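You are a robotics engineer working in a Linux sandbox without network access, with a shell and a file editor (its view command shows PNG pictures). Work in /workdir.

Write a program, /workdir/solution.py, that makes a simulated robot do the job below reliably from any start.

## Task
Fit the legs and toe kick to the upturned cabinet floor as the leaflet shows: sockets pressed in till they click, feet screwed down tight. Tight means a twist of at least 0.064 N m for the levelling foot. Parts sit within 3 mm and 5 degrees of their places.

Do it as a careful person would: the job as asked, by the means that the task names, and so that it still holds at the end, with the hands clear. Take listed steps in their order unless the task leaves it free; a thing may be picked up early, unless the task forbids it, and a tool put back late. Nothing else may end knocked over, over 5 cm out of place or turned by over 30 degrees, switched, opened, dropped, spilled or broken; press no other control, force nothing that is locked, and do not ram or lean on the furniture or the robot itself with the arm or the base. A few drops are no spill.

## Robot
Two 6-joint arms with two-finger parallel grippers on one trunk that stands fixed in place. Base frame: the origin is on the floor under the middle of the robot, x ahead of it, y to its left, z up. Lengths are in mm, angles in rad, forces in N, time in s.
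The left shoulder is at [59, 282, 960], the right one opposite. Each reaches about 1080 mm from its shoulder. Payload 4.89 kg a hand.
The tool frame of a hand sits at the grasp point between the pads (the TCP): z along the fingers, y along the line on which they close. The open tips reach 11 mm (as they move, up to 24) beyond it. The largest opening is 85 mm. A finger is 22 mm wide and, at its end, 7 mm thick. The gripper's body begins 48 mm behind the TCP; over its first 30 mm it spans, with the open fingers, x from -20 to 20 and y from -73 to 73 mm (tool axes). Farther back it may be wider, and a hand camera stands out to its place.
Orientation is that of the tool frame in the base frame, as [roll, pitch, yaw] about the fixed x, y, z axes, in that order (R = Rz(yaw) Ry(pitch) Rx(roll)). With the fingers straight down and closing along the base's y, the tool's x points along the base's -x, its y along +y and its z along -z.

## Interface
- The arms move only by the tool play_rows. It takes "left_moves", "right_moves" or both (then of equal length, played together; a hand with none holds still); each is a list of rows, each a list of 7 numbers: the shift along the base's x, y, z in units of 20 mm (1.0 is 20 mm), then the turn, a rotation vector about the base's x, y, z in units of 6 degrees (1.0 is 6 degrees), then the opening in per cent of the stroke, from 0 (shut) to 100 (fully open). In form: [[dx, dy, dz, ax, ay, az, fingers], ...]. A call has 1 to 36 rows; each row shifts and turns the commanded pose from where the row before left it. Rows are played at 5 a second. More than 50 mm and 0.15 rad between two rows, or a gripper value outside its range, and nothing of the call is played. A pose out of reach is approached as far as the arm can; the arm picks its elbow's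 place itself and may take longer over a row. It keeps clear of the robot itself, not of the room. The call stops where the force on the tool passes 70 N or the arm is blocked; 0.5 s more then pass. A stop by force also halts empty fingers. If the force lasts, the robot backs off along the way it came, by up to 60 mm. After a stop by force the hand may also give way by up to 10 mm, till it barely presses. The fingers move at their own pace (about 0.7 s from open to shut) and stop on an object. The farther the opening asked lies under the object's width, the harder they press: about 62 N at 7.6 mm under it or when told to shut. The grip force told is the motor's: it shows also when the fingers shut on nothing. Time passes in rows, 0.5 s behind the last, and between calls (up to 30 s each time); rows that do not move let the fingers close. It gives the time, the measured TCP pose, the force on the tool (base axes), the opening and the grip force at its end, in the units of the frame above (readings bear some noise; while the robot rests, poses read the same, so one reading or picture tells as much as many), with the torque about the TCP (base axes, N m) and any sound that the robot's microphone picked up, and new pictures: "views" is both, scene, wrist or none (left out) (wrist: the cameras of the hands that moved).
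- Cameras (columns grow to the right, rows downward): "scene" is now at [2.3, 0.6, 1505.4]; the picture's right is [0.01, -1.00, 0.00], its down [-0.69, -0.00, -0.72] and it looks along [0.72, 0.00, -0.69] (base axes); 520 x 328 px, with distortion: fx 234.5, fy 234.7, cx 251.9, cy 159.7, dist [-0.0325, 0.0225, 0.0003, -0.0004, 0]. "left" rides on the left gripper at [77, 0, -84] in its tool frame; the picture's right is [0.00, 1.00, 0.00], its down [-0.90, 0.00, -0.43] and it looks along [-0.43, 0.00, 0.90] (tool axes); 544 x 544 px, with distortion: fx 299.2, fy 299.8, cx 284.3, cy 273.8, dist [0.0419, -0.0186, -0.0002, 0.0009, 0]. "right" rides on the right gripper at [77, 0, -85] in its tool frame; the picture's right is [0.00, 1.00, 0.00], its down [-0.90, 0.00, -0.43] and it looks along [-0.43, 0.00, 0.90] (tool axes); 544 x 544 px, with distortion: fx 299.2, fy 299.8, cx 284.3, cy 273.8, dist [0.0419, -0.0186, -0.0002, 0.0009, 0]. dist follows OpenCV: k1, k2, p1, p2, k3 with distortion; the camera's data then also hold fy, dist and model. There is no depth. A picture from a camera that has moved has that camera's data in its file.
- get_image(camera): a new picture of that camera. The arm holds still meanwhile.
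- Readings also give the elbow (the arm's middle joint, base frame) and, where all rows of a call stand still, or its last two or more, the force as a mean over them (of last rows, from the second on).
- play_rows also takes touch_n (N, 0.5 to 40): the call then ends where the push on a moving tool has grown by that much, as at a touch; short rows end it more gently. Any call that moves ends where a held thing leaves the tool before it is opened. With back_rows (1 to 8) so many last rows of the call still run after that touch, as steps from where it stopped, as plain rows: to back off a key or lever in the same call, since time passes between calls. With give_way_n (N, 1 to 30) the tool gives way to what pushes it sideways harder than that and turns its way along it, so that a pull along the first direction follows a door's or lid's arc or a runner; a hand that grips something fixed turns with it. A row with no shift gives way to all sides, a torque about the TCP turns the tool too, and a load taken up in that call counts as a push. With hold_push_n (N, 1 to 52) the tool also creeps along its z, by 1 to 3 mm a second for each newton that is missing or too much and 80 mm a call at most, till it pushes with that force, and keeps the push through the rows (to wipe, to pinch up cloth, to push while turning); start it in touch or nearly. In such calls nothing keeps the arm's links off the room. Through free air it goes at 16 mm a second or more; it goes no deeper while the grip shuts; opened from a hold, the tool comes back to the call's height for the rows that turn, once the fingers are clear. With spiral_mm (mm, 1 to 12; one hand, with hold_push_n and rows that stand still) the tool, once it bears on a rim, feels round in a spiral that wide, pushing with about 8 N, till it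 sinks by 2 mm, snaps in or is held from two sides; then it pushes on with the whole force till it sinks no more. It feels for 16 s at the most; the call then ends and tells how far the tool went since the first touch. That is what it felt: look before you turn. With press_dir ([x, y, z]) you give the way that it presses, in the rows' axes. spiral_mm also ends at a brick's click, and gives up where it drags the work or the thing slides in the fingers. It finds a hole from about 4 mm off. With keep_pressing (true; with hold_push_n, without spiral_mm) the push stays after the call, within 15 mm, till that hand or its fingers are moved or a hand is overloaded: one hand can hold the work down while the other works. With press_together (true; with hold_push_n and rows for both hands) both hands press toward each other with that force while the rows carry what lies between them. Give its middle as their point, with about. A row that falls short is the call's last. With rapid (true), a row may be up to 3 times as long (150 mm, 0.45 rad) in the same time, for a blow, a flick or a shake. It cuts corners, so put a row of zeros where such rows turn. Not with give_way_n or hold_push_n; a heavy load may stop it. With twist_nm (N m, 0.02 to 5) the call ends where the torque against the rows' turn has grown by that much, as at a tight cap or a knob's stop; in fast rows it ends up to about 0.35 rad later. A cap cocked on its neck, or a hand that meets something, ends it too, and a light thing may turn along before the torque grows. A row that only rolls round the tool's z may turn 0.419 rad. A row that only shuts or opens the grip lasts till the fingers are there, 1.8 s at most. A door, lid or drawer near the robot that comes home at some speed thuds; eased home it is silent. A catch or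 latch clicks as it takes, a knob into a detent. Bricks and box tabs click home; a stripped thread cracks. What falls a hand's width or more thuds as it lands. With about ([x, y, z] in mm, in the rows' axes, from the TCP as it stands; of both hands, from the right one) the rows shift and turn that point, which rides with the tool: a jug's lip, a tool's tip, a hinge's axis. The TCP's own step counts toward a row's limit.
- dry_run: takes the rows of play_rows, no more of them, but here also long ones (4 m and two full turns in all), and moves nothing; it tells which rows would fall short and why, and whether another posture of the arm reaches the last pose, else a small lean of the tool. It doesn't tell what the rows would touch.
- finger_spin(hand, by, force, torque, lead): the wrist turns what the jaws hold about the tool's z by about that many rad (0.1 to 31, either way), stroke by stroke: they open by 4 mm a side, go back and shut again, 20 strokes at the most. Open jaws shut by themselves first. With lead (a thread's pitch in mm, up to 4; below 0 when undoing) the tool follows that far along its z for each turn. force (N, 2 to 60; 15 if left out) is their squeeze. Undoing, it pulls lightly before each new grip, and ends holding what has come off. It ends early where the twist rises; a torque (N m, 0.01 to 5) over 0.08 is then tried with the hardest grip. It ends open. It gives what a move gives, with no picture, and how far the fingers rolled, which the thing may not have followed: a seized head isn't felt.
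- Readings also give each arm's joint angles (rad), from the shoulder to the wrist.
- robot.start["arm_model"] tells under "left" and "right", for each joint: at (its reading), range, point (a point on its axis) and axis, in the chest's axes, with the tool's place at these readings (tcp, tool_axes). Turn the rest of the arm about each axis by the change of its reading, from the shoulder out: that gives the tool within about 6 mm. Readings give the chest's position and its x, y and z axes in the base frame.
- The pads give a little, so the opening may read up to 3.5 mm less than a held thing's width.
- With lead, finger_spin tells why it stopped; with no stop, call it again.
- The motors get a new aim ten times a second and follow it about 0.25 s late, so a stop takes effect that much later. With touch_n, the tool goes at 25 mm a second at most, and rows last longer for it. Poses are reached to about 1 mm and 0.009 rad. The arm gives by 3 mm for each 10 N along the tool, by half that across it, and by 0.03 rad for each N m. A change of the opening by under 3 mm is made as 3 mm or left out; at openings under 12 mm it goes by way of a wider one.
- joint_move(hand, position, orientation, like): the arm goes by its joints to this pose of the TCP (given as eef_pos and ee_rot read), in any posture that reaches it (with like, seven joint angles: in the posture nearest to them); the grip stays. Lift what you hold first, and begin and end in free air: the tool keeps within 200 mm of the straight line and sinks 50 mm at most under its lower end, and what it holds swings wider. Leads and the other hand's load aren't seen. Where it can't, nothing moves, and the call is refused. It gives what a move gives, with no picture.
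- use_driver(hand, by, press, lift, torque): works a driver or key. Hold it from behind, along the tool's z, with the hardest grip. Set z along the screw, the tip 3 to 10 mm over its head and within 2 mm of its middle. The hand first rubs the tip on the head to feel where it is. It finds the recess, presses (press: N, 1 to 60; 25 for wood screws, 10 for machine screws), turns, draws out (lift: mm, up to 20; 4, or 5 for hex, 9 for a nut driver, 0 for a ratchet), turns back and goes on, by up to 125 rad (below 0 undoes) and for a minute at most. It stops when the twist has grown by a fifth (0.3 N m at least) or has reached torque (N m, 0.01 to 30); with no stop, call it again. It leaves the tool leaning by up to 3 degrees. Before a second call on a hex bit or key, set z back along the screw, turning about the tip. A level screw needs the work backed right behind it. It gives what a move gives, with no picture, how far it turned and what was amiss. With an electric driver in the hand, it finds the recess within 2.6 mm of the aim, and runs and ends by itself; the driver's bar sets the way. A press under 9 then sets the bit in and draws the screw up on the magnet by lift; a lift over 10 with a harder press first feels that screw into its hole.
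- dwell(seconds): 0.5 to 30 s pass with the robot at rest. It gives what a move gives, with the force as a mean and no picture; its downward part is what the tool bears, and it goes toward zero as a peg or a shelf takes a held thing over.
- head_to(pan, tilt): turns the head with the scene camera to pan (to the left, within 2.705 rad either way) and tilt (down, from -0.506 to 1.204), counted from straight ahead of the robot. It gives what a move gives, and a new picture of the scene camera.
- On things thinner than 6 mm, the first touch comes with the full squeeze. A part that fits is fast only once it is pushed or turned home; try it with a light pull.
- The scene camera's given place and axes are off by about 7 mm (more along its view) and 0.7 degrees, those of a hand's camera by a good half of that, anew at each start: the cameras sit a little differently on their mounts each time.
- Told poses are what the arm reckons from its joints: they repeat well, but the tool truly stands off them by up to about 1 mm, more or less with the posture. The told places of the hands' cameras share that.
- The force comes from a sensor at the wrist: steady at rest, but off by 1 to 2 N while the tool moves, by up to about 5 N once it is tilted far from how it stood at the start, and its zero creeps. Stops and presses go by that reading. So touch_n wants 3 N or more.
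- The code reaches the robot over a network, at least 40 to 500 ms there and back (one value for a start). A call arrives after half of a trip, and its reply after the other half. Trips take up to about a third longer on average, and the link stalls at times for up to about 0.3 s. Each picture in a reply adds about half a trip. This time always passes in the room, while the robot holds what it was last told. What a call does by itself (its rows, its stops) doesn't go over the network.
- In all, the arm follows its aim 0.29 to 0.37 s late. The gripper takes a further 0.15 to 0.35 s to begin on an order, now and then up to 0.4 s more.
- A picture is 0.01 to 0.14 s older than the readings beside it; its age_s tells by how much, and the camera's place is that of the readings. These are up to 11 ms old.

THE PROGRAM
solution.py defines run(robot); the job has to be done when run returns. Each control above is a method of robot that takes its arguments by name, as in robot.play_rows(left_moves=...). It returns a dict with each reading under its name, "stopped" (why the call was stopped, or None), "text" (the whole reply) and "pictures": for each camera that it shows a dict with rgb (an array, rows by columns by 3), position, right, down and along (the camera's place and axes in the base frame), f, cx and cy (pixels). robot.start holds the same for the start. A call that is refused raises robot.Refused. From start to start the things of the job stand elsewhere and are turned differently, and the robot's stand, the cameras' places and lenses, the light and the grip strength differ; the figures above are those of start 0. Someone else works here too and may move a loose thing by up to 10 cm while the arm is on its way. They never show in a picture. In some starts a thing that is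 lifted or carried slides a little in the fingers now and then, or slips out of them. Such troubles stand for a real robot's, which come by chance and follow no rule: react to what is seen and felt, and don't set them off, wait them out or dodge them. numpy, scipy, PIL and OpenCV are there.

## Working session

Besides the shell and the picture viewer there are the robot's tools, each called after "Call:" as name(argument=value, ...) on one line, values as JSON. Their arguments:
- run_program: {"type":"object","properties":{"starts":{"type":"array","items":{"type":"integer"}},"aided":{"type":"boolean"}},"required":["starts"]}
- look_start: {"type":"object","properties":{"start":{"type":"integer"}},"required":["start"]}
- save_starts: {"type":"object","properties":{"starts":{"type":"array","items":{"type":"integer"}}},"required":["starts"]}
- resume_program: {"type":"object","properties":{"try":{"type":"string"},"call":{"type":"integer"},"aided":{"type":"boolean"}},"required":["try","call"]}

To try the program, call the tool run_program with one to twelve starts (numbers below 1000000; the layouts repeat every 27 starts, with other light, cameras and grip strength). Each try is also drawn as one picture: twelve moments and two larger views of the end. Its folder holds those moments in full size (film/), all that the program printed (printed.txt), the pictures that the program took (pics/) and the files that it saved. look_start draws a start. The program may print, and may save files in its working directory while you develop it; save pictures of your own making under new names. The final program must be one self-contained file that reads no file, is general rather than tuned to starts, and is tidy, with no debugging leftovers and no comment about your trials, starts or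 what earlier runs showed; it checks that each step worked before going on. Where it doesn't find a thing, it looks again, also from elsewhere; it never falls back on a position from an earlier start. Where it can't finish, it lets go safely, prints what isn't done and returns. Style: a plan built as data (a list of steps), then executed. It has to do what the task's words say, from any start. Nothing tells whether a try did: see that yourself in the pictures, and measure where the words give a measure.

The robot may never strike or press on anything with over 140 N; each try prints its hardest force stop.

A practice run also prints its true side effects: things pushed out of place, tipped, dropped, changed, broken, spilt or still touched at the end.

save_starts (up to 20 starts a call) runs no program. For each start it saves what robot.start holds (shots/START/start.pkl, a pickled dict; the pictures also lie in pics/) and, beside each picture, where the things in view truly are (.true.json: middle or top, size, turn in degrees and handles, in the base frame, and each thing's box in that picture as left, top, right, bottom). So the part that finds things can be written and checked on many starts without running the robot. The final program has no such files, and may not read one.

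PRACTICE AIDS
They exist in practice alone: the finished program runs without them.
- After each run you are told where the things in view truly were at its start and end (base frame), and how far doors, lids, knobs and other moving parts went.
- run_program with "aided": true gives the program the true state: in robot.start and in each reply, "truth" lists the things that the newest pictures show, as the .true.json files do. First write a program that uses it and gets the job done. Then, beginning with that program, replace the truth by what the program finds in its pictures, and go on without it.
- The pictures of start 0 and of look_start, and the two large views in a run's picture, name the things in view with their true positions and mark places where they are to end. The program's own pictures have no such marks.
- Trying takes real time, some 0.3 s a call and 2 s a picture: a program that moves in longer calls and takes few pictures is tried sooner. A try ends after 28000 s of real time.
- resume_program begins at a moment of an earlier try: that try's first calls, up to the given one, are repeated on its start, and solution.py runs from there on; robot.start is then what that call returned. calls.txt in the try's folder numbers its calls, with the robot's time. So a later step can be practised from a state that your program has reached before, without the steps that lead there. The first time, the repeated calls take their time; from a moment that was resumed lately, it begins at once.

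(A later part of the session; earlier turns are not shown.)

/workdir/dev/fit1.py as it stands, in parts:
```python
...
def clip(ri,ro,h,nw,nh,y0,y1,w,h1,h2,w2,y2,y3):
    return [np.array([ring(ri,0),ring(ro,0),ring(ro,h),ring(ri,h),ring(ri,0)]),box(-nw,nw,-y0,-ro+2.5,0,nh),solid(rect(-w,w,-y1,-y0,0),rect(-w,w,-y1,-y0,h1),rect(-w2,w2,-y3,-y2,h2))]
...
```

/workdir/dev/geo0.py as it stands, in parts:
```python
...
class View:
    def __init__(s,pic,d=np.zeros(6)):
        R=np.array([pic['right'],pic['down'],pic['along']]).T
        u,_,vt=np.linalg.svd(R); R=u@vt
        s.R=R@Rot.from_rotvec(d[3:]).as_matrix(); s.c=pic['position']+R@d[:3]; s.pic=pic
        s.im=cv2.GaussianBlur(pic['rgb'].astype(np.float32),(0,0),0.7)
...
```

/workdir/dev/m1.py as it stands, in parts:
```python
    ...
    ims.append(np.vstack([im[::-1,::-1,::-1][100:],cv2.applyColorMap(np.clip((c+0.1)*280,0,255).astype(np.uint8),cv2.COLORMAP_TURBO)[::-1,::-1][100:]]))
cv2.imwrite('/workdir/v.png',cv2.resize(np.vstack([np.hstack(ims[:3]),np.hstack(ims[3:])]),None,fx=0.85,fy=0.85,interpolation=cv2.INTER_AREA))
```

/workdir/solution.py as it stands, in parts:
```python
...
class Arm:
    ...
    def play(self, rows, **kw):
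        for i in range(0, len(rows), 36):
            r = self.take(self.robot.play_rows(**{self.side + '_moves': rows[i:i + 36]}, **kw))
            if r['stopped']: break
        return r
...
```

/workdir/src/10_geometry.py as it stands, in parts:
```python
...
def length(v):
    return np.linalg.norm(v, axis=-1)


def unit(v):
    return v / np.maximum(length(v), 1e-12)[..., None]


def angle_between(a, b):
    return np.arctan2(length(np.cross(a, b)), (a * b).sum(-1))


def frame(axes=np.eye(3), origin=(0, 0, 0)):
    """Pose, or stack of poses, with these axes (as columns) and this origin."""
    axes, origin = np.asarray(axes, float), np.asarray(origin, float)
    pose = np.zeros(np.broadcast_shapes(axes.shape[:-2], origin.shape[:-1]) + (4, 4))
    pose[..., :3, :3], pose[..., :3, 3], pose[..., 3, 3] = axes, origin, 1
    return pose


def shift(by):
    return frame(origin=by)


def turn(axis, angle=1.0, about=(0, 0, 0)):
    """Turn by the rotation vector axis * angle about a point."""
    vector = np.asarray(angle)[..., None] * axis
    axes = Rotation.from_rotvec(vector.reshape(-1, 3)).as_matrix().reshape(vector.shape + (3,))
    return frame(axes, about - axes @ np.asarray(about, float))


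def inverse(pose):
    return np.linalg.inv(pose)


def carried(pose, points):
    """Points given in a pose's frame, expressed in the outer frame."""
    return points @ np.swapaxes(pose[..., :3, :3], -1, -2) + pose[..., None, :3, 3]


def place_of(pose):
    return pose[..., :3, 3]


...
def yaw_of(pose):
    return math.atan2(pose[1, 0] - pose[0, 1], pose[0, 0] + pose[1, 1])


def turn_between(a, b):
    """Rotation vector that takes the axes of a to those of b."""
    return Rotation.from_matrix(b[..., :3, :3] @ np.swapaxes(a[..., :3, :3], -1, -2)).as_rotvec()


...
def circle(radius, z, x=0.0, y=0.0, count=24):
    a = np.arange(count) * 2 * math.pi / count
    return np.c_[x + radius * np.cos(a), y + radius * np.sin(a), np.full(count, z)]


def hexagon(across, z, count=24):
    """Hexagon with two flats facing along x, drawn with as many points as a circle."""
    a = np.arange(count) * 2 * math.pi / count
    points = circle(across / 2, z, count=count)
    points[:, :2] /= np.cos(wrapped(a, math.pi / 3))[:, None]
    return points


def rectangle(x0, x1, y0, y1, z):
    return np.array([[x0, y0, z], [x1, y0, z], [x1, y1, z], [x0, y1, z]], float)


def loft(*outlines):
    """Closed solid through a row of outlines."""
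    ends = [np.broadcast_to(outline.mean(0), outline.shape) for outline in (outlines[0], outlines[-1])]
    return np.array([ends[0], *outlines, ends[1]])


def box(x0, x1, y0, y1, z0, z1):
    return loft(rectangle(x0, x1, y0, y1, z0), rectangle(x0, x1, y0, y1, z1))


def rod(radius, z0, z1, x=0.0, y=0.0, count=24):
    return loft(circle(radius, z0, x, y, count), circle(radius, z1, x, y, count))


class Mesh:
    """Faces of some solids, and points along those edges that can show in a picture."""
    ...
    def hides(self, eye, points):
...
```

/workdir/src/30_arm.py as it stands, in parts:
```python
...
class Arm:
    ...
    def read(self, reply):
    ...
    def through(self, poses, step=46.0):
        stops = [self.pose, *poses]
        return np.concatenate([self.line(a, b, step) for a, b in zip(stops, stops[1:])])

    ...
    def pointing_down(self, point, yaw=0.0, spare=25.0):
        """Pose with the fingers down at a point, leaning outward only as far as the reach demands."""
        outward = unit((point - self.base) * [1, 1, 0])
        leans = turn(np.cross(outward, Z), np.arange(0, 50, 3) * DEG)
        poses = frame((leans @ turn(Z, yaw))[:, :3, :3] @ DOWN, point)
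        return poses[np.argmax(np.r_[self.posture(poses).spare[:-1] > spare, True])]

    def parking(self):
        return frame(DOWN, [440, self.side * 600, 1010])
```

```bash
cd /workdir && sed -i 's/Hexagon with two flats facing along x/Hexagon with two flats facing along y/; s/points\[:, :2\] \/= np.cos(wrapped(a, math.pi \/ 3))/points[:, :2] \/= np.cos(wrapped(a - math.pi \/ 2, math.pi \/ 3))/' src/10_geometry.py && cat > src/15_parts.py <<'E'
def skin(solids, spacing):
    """Points spread over the surfaces of some solids."""
    points = []
    for solid in solids:
        for low, high in zip(solid, solid[1:]):
            rise = np.linspace(0, 1, math.ceil(length(high - low).max() / spacing) + 1)[:, None, None]
            rings = low + rise * (high - low)
            run = np.roll(rings, -1, 1) - rings
            for part in np.linspace(0, 1, math.ceil(length(run).max() / spacing) + 1)[:-1]:
                points.append((rings + part * run).reshape(-1, 3))
    points = np.vstack(points)
    return points[np.unique((points / (0.6 * spacing)).round(), axis=0, return_index=True)[1]]


def block(x0, x1, y0, y1, z0, z1, corner=0.0):
    """Box with rounded upright edges, as middle, half sizes and corner radius."""
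    return [(x0 + x1) / 2, (y0 + y1) / 2, (z0 + z1) / 2, (x1 - x0) / 2, (y1 - y0) / 2, (z1 - z0) / 2, corner]


def drum(radius, z0, z1):
    return block(-radius, radius, -radius, radius, z0, z1, radius)


@dataclass(eq=False)
class Kind:
    """A kind of thing. Its frame has the axes of the panel when the thing is fitted."""
    name: str
    solids: list            # what it looks like
    blocks: list            # what the hand has to keep clear of
    symmetry: int = 1       # turns about z that leave it alike; 0 if it is round

    @cached_property
    def mesh(self):
        return Mesh(self.solids, spacing=max(2.0, self.size / 35))

    @cached_property
    def cloud(self):
        return skin(self.solids, max(8.0, self.size / 10))

    @cached_property
    def corners(self):
        return np.vstack([solid.reshape(-1, 3) for solid in self.solids])

    @cached_property
    def middle(self):
        return (self.corners.min(0) + self.corners.max(0)) / 2

    @cached_property
    def size(self):
        return length(self.corners - self.middle).max()


STATIONS = {'front left': (-20, 105), 'front right': (-20, -105), 'rear left': (95, 105), 'rear right': (95, -105)}
PEG_HOLES = [(x, y + aside) for x, y in STATIONS.values() for aside in (-16, 16)]

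PANEL = Kind('panel',
             [box(-135, 135, -150, 150, -18, 0)] + [rod(5, -1, 0.01, x, y, 12) for x, y in PEG_HOLES],
             [block(-135, 135, -150, 150, -18, 0)])
SOCKET = Kind('socket',
              [box(-23.1, 23.1, -29.4, 29.4, 0, 5),
               loft(circle(19.5, 5), circle(19.5, 30), hexagon(25, 30), hexagon(25, 10)),
               rod(4.5, -10, 0, 0, -16, 8), rod(4.5, -10, 0, 0, 16, 8)],
              [block(-24, 24, -30, 30, 0, 5), drum(20, 5, 30), block(-5, 5, -21, 21, -10, 0, 5)], symmetry=2)
LEG = Kind('leg',
           [loft(hexagon(24, 0), hexagon(24, 19.5)), rod(16, 19.5, 68.5), rod(12.7, 68.5, 85)],
           [drum(14, 0, 19.5), drum(16, 19.5, 69), drum(13, 69, 85)], symmetry=6)
CLIP = Kind('clip',
            [np.array([circle(16.5, 0), circle(21.1, 0), circle(21.1, 13.8), circle(16.5, 13.8), circle(16.5, 0)]),
             box(-30.7, -18.6, -11, 11, 0, 7.3),
             loft(rectangle(-35.3, -30.7, -11.1, 11.1, 0), rectangle(-35.3, -30.7, -11.1, 11.1, 23.7),
                  rectangle(-34.1, -32.1, -6.1, 6.1, 34))],
            [drum(21, 0, 14), block(-31, -18, -11, 11, 0, 7.5), block(-35.5, -30.5, -11, 11, 0, 34)])
FOOT = Kind('foot', [rod(18.5, 0, 28), rod(24.7, 28, 36)], [drum(19, 0, 28), drum(25, 28, 36)], symmetry=0)
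BOARD = Kind('toe kick',
             [box(-8, 8, -150, 150, 0, 103), box(8, 16, -120, -90, 40, 61), box(8, 16, 90, 120, 40, 61)],
             [block(-8, 8, -150, 150, 0, 103), block(8, 16, -120, -90, 40, 61), block(8, 16, 90, 120, 40, 61)])


@dataclass(eq=False)
class Thing:
    kind: Kind
    pose: np.ndarray

    @property
    def middle(self):
        return carried(self.pose, self.kind.middle[None])[0]


def finger_tip(width):
    """How far the finger tips reach beyond the TCP at this opening."""
    return math.sqrt(57.15 ** 2 - (width / 2 - 5) ** 2) - 32.7


@lru_cache(maxsize=None)
def gripper(width):
    """The fingers, their links and the palm, in the tool's frame."""
    tip, gap = finger_tip(width), width / 2
    solids = [box(-20, 20, -42, 42, -100, -48)]
    for side in (1, -1):
        for sections in ([(11, gap, gap + 14, tip - 38), (11, gap, gap + 12, tip - 14), (11, gap, gap + 7.5, tip)],
                         [(20, 6, 70, -75), (20, gap + 9, gap + 33, tip - 45), (14, gap + 4, gap + 19, tip - 32)]):
            solids.append(loft(*(rectangle(-x, x, *sorted((side * y0, side * y1)), z) for x, y0, y1, z in sections)))
    return Kind('gripper', solids, [])


E
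cat > src/20_vision.py <<'E'
# ---------------------------------------------------------------- pictures

class View:
    """A picture of a hand's camera."""

    def __init__(self, picture, arm):
        self.picture, self.arm = picture, arm
        axes = np.array([picture['right'], picture['down'], picture['along']]).T
        self.told = frame(Rotation.from_matrix(axes).as_matrix(), picture['position'])
        self.gripper = Thing(gripper(round(arm.width)), arm.pose)
        self.image = cv2.GaussianBlur(picture['rgb'].astype(np.float32), (0, 0), 0.7)
        self.mounted(arm.mount)

    def mounted(self, mount):
        self.pose = self.told @ mount
        self.eye = place_of(self.pose)
        return self

    def pixels(self, points):
        local = (points - self.eye) @ self.pose[:3, :3]
        x, y = np.moveaxis(np.clip(local[..., :2] / np.maximum(local[..., 2:], 1), -1.5, 1.5), -1, 0)
        lens, r2 = self.picture, x * x + y * y
        k1, k2, p1, p2 = lens['dist'][:4]
        gain = 1 + k1 * r2 + k2 * r2 * r2
        return np.stack([lens['f'] * (x * gain + 2 * p1 * x * y + p2 * (r2 + 2 * x * x)) + lens['cx'],
                         lens['fy'] * (y * gain + p1 * (r2 + 2 * y * y) + 2 * p2 * x * y) + lens['cy']], -1)

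    def frames(self, pixels, margin=4):
        return ((pixels > margin) & (pixels < np.array(self.image.shape[1::-1]) - 1 - margin)).all(-1)

    def sample(self, image, pixels, how=cv2.INTER_LINEAR):
        return cv2.remap(image, pixels.astype(np.float32), None, how)

    def silhouette(self, things, grow=0):
        mask = np.zeros(self.image.shape[:2], np.uint8)
        for thing in things:
            for solid in thing.kind.solids:
                corners = self.pixels(carried(thing.pose, solid.reshape(-1, 3)))
                cv2.fillConvexPoly(mask, cv2.convexHull(corners.round().astype(np.int32)), 1)
        return cv2.dilate(mask, np.ones((2 * grow + 1,) * 2, np.uint8)) > 0

    def shown(self, thing, others=()):
        """Points and directions of those edges of a thing that this picture can show."""
        points, tangents, outline = thing.kind.mesh.shown(carried(inverse(thing.pose), self.eye[None])[0])
        points, tangents = carried(thing.pose, points), tangents @ thing.pose[:3, :3].T
        free = self.frames(self.pixels(points))
        rays = unit(points - self.eye)
        for other in (self.gripper, *others):
            if other is not thing:
                index = np.flatnonzero(free & (length(np.cross(rays, other.middle - self.eye)) < other.kind.size))
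                if len(index):
                    local = carried(inverse(other.pose), np.vstack([self.eye, points[index]]))
                    free[index] = ~other.kind.mesh.hides(local[0], local[1:])
        return points[free], tangents[free], outline[free]

    def edges(self, points, tangents, reach):
        """Searches across each predicted edge: pixels, normals, offsets of the edges found, their strengths."""
        pixels = self.pixels(points)
        along = unit(self.pixels(points + 0.1 * tangents) - pixels)
        normals = along[:, ::-1] * [-1, 1]
        steps = np.arange(-reach - 1, reach + 1.01, 0.5)
        lines = pixels[:, None] + steps[:, None] * normals[:, None]
        profile = sum(self.sample(self.image, lines + aside * along[:, None], cv2.INTER_CUBIC)
                      for aside in (-1.5, 0, 1.5)) / 3
        slope = length(profile[:, 2:] - profile[:, :-2])
        before, here, after, steps = slope[:, :-2], slope[:, 1:-1], slope[:, 2:], steps[2:-2]
        merit = ((here >= before) & (here > after)) * np.sqrt(here) * np.exp(-0.5 * (steps / (0.6 * reach)) ** 2)
        best = np.arange(len(points)), merit.argmax(1)
        curve = np.minimum(before[best] - 2 * here[best] + after[best], -1e-6)
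        found = merit[best] > 0
        offsets = np.where(found, steps[best[1]] + 0.25 * (before[best] - after[best]) / curve, 0)
        return pixels, normals, offsets, found * np.clip((here[best] - 2) / 8, 0, 1)

    def leverage(self, points, normals):
        """How far each point's pixel moves along its normal when the point moves by 1 mm."""
        local = (points - self.eye) @ self.pose[:3, :3]
        inward = -(normals * local[:, :2]).sum(1) / local[:, 2]
        return np.c_[normals, inward] @ self.pose[:3, :3].T * self.picture['f'] / local[:, 2:]

    def plan(self, image, grid):
        """An image of this view laid over a grid of points, and where it shows them."""
        pixels = self.pixels(grid)
        blind = self.sample(self.silhouette([self.gripper], 6).astype(np.uint8), pixels, cv2.INTER_NEAREST)
        return self.sample(image, pixels), self.frames(pixels) & (blind == 0)


def fitted(thing, views, slack, others=(), reaches=(5, 3, 2, 1.5, 1.5), axes=np.eye(3)):
    """The pose at which a thing's edges match the pictures.

    slack tells how far it may be off, along and about the given axes, through its middle.
    """
    trial, moved = Thing(thing.kind, thing.pose), np.zeros(6)
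    others = [other for other in others if other is not thing]
    stiffness = np.diag(1 / np.square(slack))
    for reach in reaches:
        levers, offsets, strengths = [np.zeros((0, 6))], [np.zeros(0)], [np.zeros(0)]
        for view in views:
            points, tangents, _ = view.shown(trial, others)
            if len(points):
                _, normals, offset, strength = view.edges(points, tangents, reach)
                lever = view.leverage(points, normals)
                levers.append(np.c_[lever @ axes, np.cross(points - trial.middle, lever) @ axes])
                offsets.append(offset)
                strengths.append(strength)
        levers, offsets, strengths = map(np.concatenate, (levers, offsets, strengths))
        step = np.zeros(6)
        for scale in (reach, reach / 2, reach / 4, reach / 4):
            weighted = levers.T * strengths / (1 + ((offsets - levers @ step) / scale) ** 2)
            step = np.linalg.solve(weighted @ levers + stiffness, weighted @ offsets - stiffness @ moved)
        moved += step
        trial.pose = shift(axes @ step[:3]) @ turn(axes @ step[3:], about=trial.middle) @ trial.pose
    return trial.pose


def agreement(thing, views, others=()):
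    """The share of a thing's predicted edges that the pictures bear out, and how many there are."""
    marks = [np.zeros(0)]
    for view in views:
        points, tangents, _ = view.shown(thing, others)
        if len(points):
            _, _, offsets, strengths = view.edges(points, tangents, 2)
            marks.append(np.minimum(2 * strengths, 1) * np.exp(-0.5 * (offsets / 0.8) ** 2))
    marks = np.concatenate(marks)
    return marks.sum() / (len(marks) + 10), len(marks)


def spot_panel(views):
    """Rough pose of the panel: a bright board with its pattern of dark holes."""
    def detail(image):
        return np.clip(cv2.GaussianBlur(image, (0, 0), 1) - cv2.GaussianBlur(image, (0, 0), 3), -0.04, 0.04)

    xs, ys = np.arange(450, 1150, 2.0), np.arange(-450, 450, 2.0)
    grid = np.stack(np.meshgrid(xs, ys, [PANEL_TOP], indexing='ij'), -1)[:, :, 0]
    seen = np.zeros(grid.shape[:2], np.float32)
    for view in views:
        brightness, known = view.plan(np.log(view.image.sum(2) + 30), grid)
        seen += detail(brightness) * ndimage.binary_erosion(known, iterations=4)
    cells = np.stack(np.meshgrid(*[np.arange(-200, 201, 2.0)] * 2, indexing='ij'), -1)
    trials = []
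    for yaw in np.arange(-36, 36.1, 1.5) * DEG:
        local = cells @ turn(Z, yaw)[:2, :2]
        holes = cv2.circle(np.zeros(cells.shape[:2], np.float32), (0, 0), 0, 0)
        holes = np.min([length(local - hole) for hole in PEG_HOLES], axis=0) < 5
        pattern = detail((0.4 * (abs(local) < (135, 150)).all(-1) - holes).astype(np.float32))
        match = cv2.matchTemplate(seen, pattern, cv2.TM_CCORR)
        row, column = np.unravel_index(match.argmax(), match.shape)
        trials.append((match.max(), yaw, xs[row] + 200, ys[column] + 200))
    _, yaw, x, y = max(trials)
    return shift([x, y, PANEL_TOP]) @ turn(Z, yaw)


def calibrated(views, panel):
    """How the camera sits on its mount and where the panel lies, from pictures of the panel."""
    def poses(values):
        return shift(values[:3]) @ turn(values[3:6]), shift([*values[6:8], 0]) @ panel @ turn(Z, values[8])

    def errors(values):
        mount, pose = poses(values)
        misses = [strengths * ((view.mounted(mount).pixels(carried(pose, points)) - found) * normals).sum(1)
                  for view, points, found, normals, strengths in matches]
        return np.concatenate([*misses, values[:6] / np.repeat([4, 0.5 * DEG], 3)])

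    values = np.zeros(9)
    for reach in (12, 10, 6, 4, 2, 2):
        mount, pose = poses(values)
        matches = []
        for view in views:
            points, tangents, _ = view.mounted(mount).shown(Thing(PANEL, pose))
            pixels, normals, offsets, strengths = view.edges(points, tangents, reach)
            matches.append((view, carried(inverse(pose), points), pixels + offsets[:, None] * normals, normals, strengths))
        values = least_squares(errors, values, loss='cauchy', f_scale=reach / 5, x_scale='jac', max_nfev=15).x
    errors(values)
    return poses(values)


E
sed -i '/holes = cv2.circle/d' src/20_vision.py
cat > dev/lib.py <<'E'
import pickle,sys,glob,time,os
for _f in sorted(glob.glob('/workdir/src/*.py')):
    exec(compile(open(_f).read(),_f,'exec'))
np.set_printoptions(suppress=True,precision=2,linewidth=200)
class FakeArm:
    def __init__(s,pose,width,mount=None): s.pose,s.width,s.mount=pose,width,np.eye(4) if mount is None else mount
def oldview(pic,mount=None):
    return View(pic,FakeArm(frame(pic['R'],pic['p']),pic.get('w') or 85,mount))
def canvas(v,k=1,gam=0.75):
    im=(255*(v.picture['rgb'][...,::-1]/255.)**gam).astype(np.uint8)
    return cv2.resize(im,None,fx=k,fy=k,interpolation=cv2.INTER_CUBIC)
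def dots(im,uv,k=1,col=(0,255,0),r=6):
    for p in (uv+0.5)*k-0.5: cv2.circle(im,(int(p[0]*8),int(p[1]*8)),r,col,-1,cv2.LINE_AA,3)
def draw(v,things,k=1,hand=False,others=None,text=None):
    im=canvas(v,k)
    for t in things: dots(im,v.pixels(v.shown(t,things if others is None else others)[0]),k)
    if hand:
        m=cv2.resize(v.silhouette([v.gripper]).astype(np.uint8),None,fx=k,fy=k,interpolation=cv2.INTER_NEAREST)
        cv2.drawContours(im,cv2.findContours(m,cv2.RETR_LIST,cv2.CHAIN_APPROX_NONE)[0],-1,(0,0,255),1)
    im=np.ascontiguousarray(im[::-1,::-1])
    if text: cv2.putText(im,text,(4,16),0,0.55,(0,255,255),2)
    return im
def crop(v,t,others=(),size=240,text=None,show=True,extra=()):
    uv=v.pixels(carried(t.pose,t.kind.corners)); c=(uv.min(0)+uv.max(0))/2; h=np.ptp(uv,axis=0).max()/2+12; k=size/(2*h)
    A=np.array([[-k,0,size/2+k*c[0]],[0,-k,size/2+k*c[1]]])
    im=cv2.warpAffine(canvas(v,1,0.65),A,(size,size),flags=cv2.INTER_CUBIC)
    if show: dots(im,v.pixels(v.shown(t,others)[0])@A[:,:2].T+A[:,2],r=7)
    for e in extra: dots(im,v.pixels(v.shown(e,others)[0])@A[:,:2].T+A[:,2],r=6,col=(0,0,255))
    if text: cv2.putText(im,text,(3,14),0,0.42,(0,255,255),1)
    return im
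def sheet(ims,cols,name='/workdir/v.png'):
    ims=list(ims)
    while len(ims)%cols: ims.append(np.zeros_like(ims[0]))
    cv2.imwrite(name,np.vstack([np.hstack(ims[i:i+cols]) for i in range(0,len(ims),cols)]))
def desc(T): return '(%.1f %.1f %.1f | yaw %.1f tilt %.1f)'%(*T[:3,3],yaw_of(T)/DEG,angle_between(T[:3,2],Z)/DEG)
def mdesc(m): return str(m[:3,3].round(2))+str((turn_between(np.eye(4),m)/DEG).round(2))
E
cat > dev/t_cal.py <<'E'
exec(open('/workdir/dev/lib.py').read())
ims=[]
for st in (1,4,5,14,17,19):
    S=pickle.load(open(f'/workdir/runs/008_start{st}/shots.pkl','rb'))
    T=[t for t in pickle.load(open(f'/workdir/runs/008_start{st}/things.pkl','rb')) if 'panel' in t['name']]
    for side in ('left','right'):
        V=[oldview(S[f'{side}cal{i}']) for i in range(3)]
        t=time.time(); p=spot_panel(V[:1]); t1=time.time()
        m,q=calibrated(V,p)
        print(st,side,T[0]['centre'],desc(p),desc(q),mdesc(m),[round(agreement(Thing(PANEL,q),[v])[0],2) for v in V],round(t1-t,2),round(time.time()-t1,2))
ims=[draw(v,[Thing(PANEL,q)],hand=True) for v in V]
S=pickle.load(open('/workdir/runs/007_start0/shots.pkl','rb'))
dl=shift([-0.94,-0.01,0.83])@turn(np.radians([.23,.35,-.07])); dr=shift([-2.95,-3.66,-3.65])@turn(np.radians([.45,.28,.65]))
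for n,m in (('over85',dl),('leg85',dr),('foot',dr),('after',dl),('spun2',dr)): ims.append(draw(oldview(S[n],m),[],hand=True))
sheet(ims,4)
E
python dev/t_cal.py
```

```text
1 left [775.0, 30.0, 759.0] (772.0 24.0 768.0 | yaw -1.5 tilt 0.0) (774.3 27.7 768.0 | yaw -0.3 tilt 0.0) [0.19 0.3  2.51][-0.04  0.49  0.06] [np.float64(0.9), np.float64(0.92), np.float64(0.88)] 0.8 0.25
1 right [775.0, 30.0, 759.0] (770.0 28.0 768.0 | yaw 0.0 tilt 0.0) (775.3 29.7 768.0 | yaw 0.1 tilt 0.0) [ 1.54  1.52 -2.21][-0.54  0.14  0.01] [np.float64(0.85), np.float64(0.74), np.float64(0.77)] 0.82 0.3
4 left [775.0, -70.0, 759.0] (772.0 -64.0 768.0 | yaw 0.0 tilt 0.0) (774.3 -68.8 768.0 | yaw 0.1 tilt 0.0) [-1.42  2.41 -1.6 ][ 0.1 -0.3 -0. ] [np.float64(0.88), np.float64(0.9), np.float64(0.88)] 0.86 0.24
4 right [775.0, -70.0, 759.0] (770.0 -76.0 768.0 | yaw 0.0 tilt 0.0) (773.2 -71.1 768.0 | yaw 0.1 tilt 0.0) [ 3.81  2.17 -4.08][-0.1   0.34  0.  ] [np.float64(0.87), np.float64(0.85), np.float64(0.89)] 0.79 0.24
5 left [825.0, -70.0, 759.0] (826.0 -70.0 768.0 | yaw 0.0 tilt 0.0) (825.8 -71.1 768.0 | yaw 0.1 tilt 0.0) [-0.54  1.18 -2.84][-0.01  0.04 -0.  ] [np.float64(0.89), np.float64(0.91), np.float64(0.89)] 0.78 0.23
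5 right [825.0, -70.0, 759.0] (822.0 -70.0 768.0 | yaw -1.5 tilt 0.0) (824.9 -70.2 768.0 | yaw -0.3 tilt 0.0) [0.83 3.38 6.34][ 0.19 -0.35 -0.05] [np.float64(0.88), np.float64(0.8), np.float64(0.88)] 0.71 0.25
14 left [775.0, 30.0, 759.0] (774.0 24.0 768.0 | yaw 0.0 tilt 0.0) (775.2 27.5 768.0 | yaw -0.1 tilt 0.0) [2.11 1.32 0.93][0.03 0.01 0.16] [np.float64(0.86), np.float64(0.89), np.float64(0.89)] 0.72 0.18
14 right [775.0, 30.0, 759.0] (770.0 30.0 768.0 | yaw 0.0 tilt 0.0) (775.6 29.4 768.0 | yaw 0.2 tilt 0.0) [ 1.49  1.24 -4.6 ][-0.65 -0.41 -0.1 ] [np.float64(0.91), np.float64(0.88), np.float64(0.86)] 0.67 0.22
17 left [775.0, 30.0, 759.0] (774.0 28.0 768.0 | yaw 0.0 tilt 0.0) (774.6 29.2 768.0 | yaw 0.0 tilt 0.0) [ 0.65  1.75 -7.25][-0.04  0.29  0.04] [np.float64(0.87), np.float64(0.9), np.float64(0.89)] 0.69 0.19
17 right [775.0, 30.0, 759.0] (772.0 26.0 768.0 | yaw 0.0 tilt 0.0) (775.3 30.4 768.0 | yaw 0.2 tilt 0.0) [ 4.47  0.95 -8.93][-0.02  0.01  0.01] [np.float64(0.9), np.float64(0.87), np.float64(0.86)] 0.7 0.24
19 left [775.0, -20.0, 759.0] (772.0 -22.0 768.0 | yaw 0.0 tilt 0.0) (773.7 -20.1 768.0 | yaw -0.3 tilt 0.0) [ 1.66 -0.06  4.14][-0.43 -0.06 -0.07] [np.float64(0.91), np.float64(0.83), np.float64(0.9)] 0.74 0.21
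19 right [775.0, -20.0, 759.0] (772.0 -24.0 768.0 | yaw 0.0 tilt 0.0) (774.7 -20.8 768.0 | yaw 0.2 tilt 0.0) [2.46 0.66 2.76][-0.24  0.17  0.03] [np.float64(0.91), np.float64(0.9), np.float64(0.91)] 0.77 0.2
```

View /workdir/v.png

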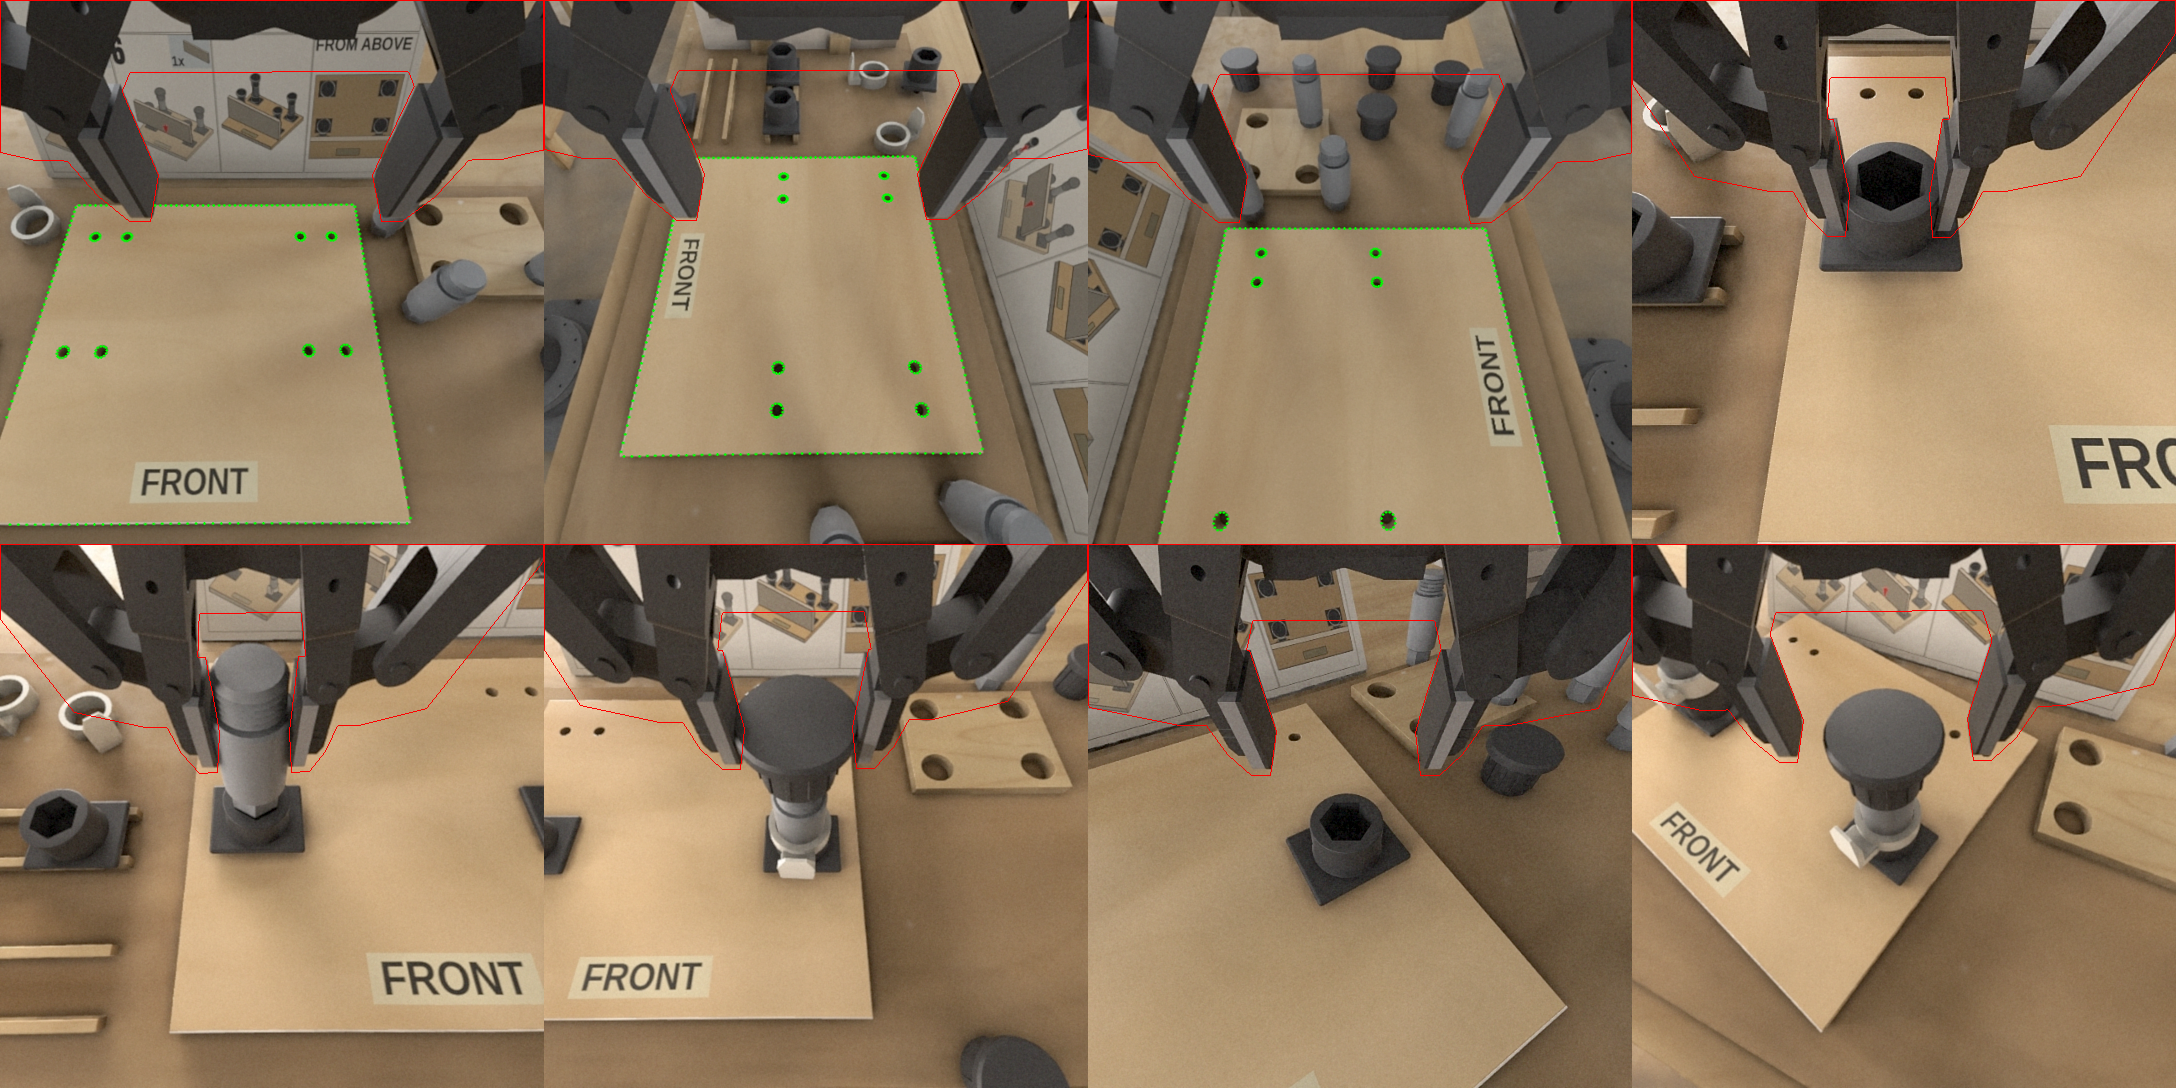

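```bash
cd /workdir && cat > dev/rec.py <<'E'


import pickle as _pickle


class _Recorder:
    def __init__(self, robot):
        self._robot, self.Refused, self.start = robot, robot.Refused, robot.start
        self._save('start', {}, robot.start)

    def _save(self, name, asked, reply):
        reply = dict(reply)
        reply['pictures'] = {k: {**v, 'rgb': cv2.imencode('.png', v['rgb'])[1]} for k, v in (reply.get('pictures') or {}).items()}
        with open('log.pkl', 'ab') as f:
            _pickle.dump((name, asked, reply), f)

    def __getattr__(self, name):
        def call(**asked):
            reply = getattr(self._robot, name)(**asked)
            self._save(name, asked, reply)
            return reply
        return call


_run = run


def run(robot):
    _run(_Recorder(robot))
E
cat > dev/e7.py <<'E'
def run(robot):
    arms = [Arm(robot, 'left'), Arm(robot, 'right')]
    def look(A, point, yaw=0):
        goal = A.pointing_down(np.array(point, float), yaw)
        A.play(A.through([goal]), rest=2, views='wrist')
        if not A.at(goal): print('not there', A.name, point, A.stopped)
        return View(A.reply['pictures'][A.name], A)
    arms[1].play(arms[1].through([arms[1].parking()]))
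    for A in arms:
        s = A.side
        V = [look(A, [690, s * 20, 975])]
        panel = spot_panel(V); x, y, _ = place_of(panel)
        V += [look(A, [x + dx, y + s * dy, z], s * yaw * DEG) for dx, dy, z, yaw in ((-60, 20, 950, 90), (-10, 100, 950, -90), (-20, 110, 900, -20))]
        A.mount, panel = calibrated(V, panel); x, y, _ = place_of(panel)
        for dx, dy in ((-110, 250), (10, 250), (120, 270), (130, 480), (10, 490), (-110, 480)):
            look(A, [x + dx, y + s * dy, 960])
        A.play(A.through([A.parking()]))
E
cat src/*.py dev/e7.py dev/rec.py > solution.py
```

```text
(no output)
```

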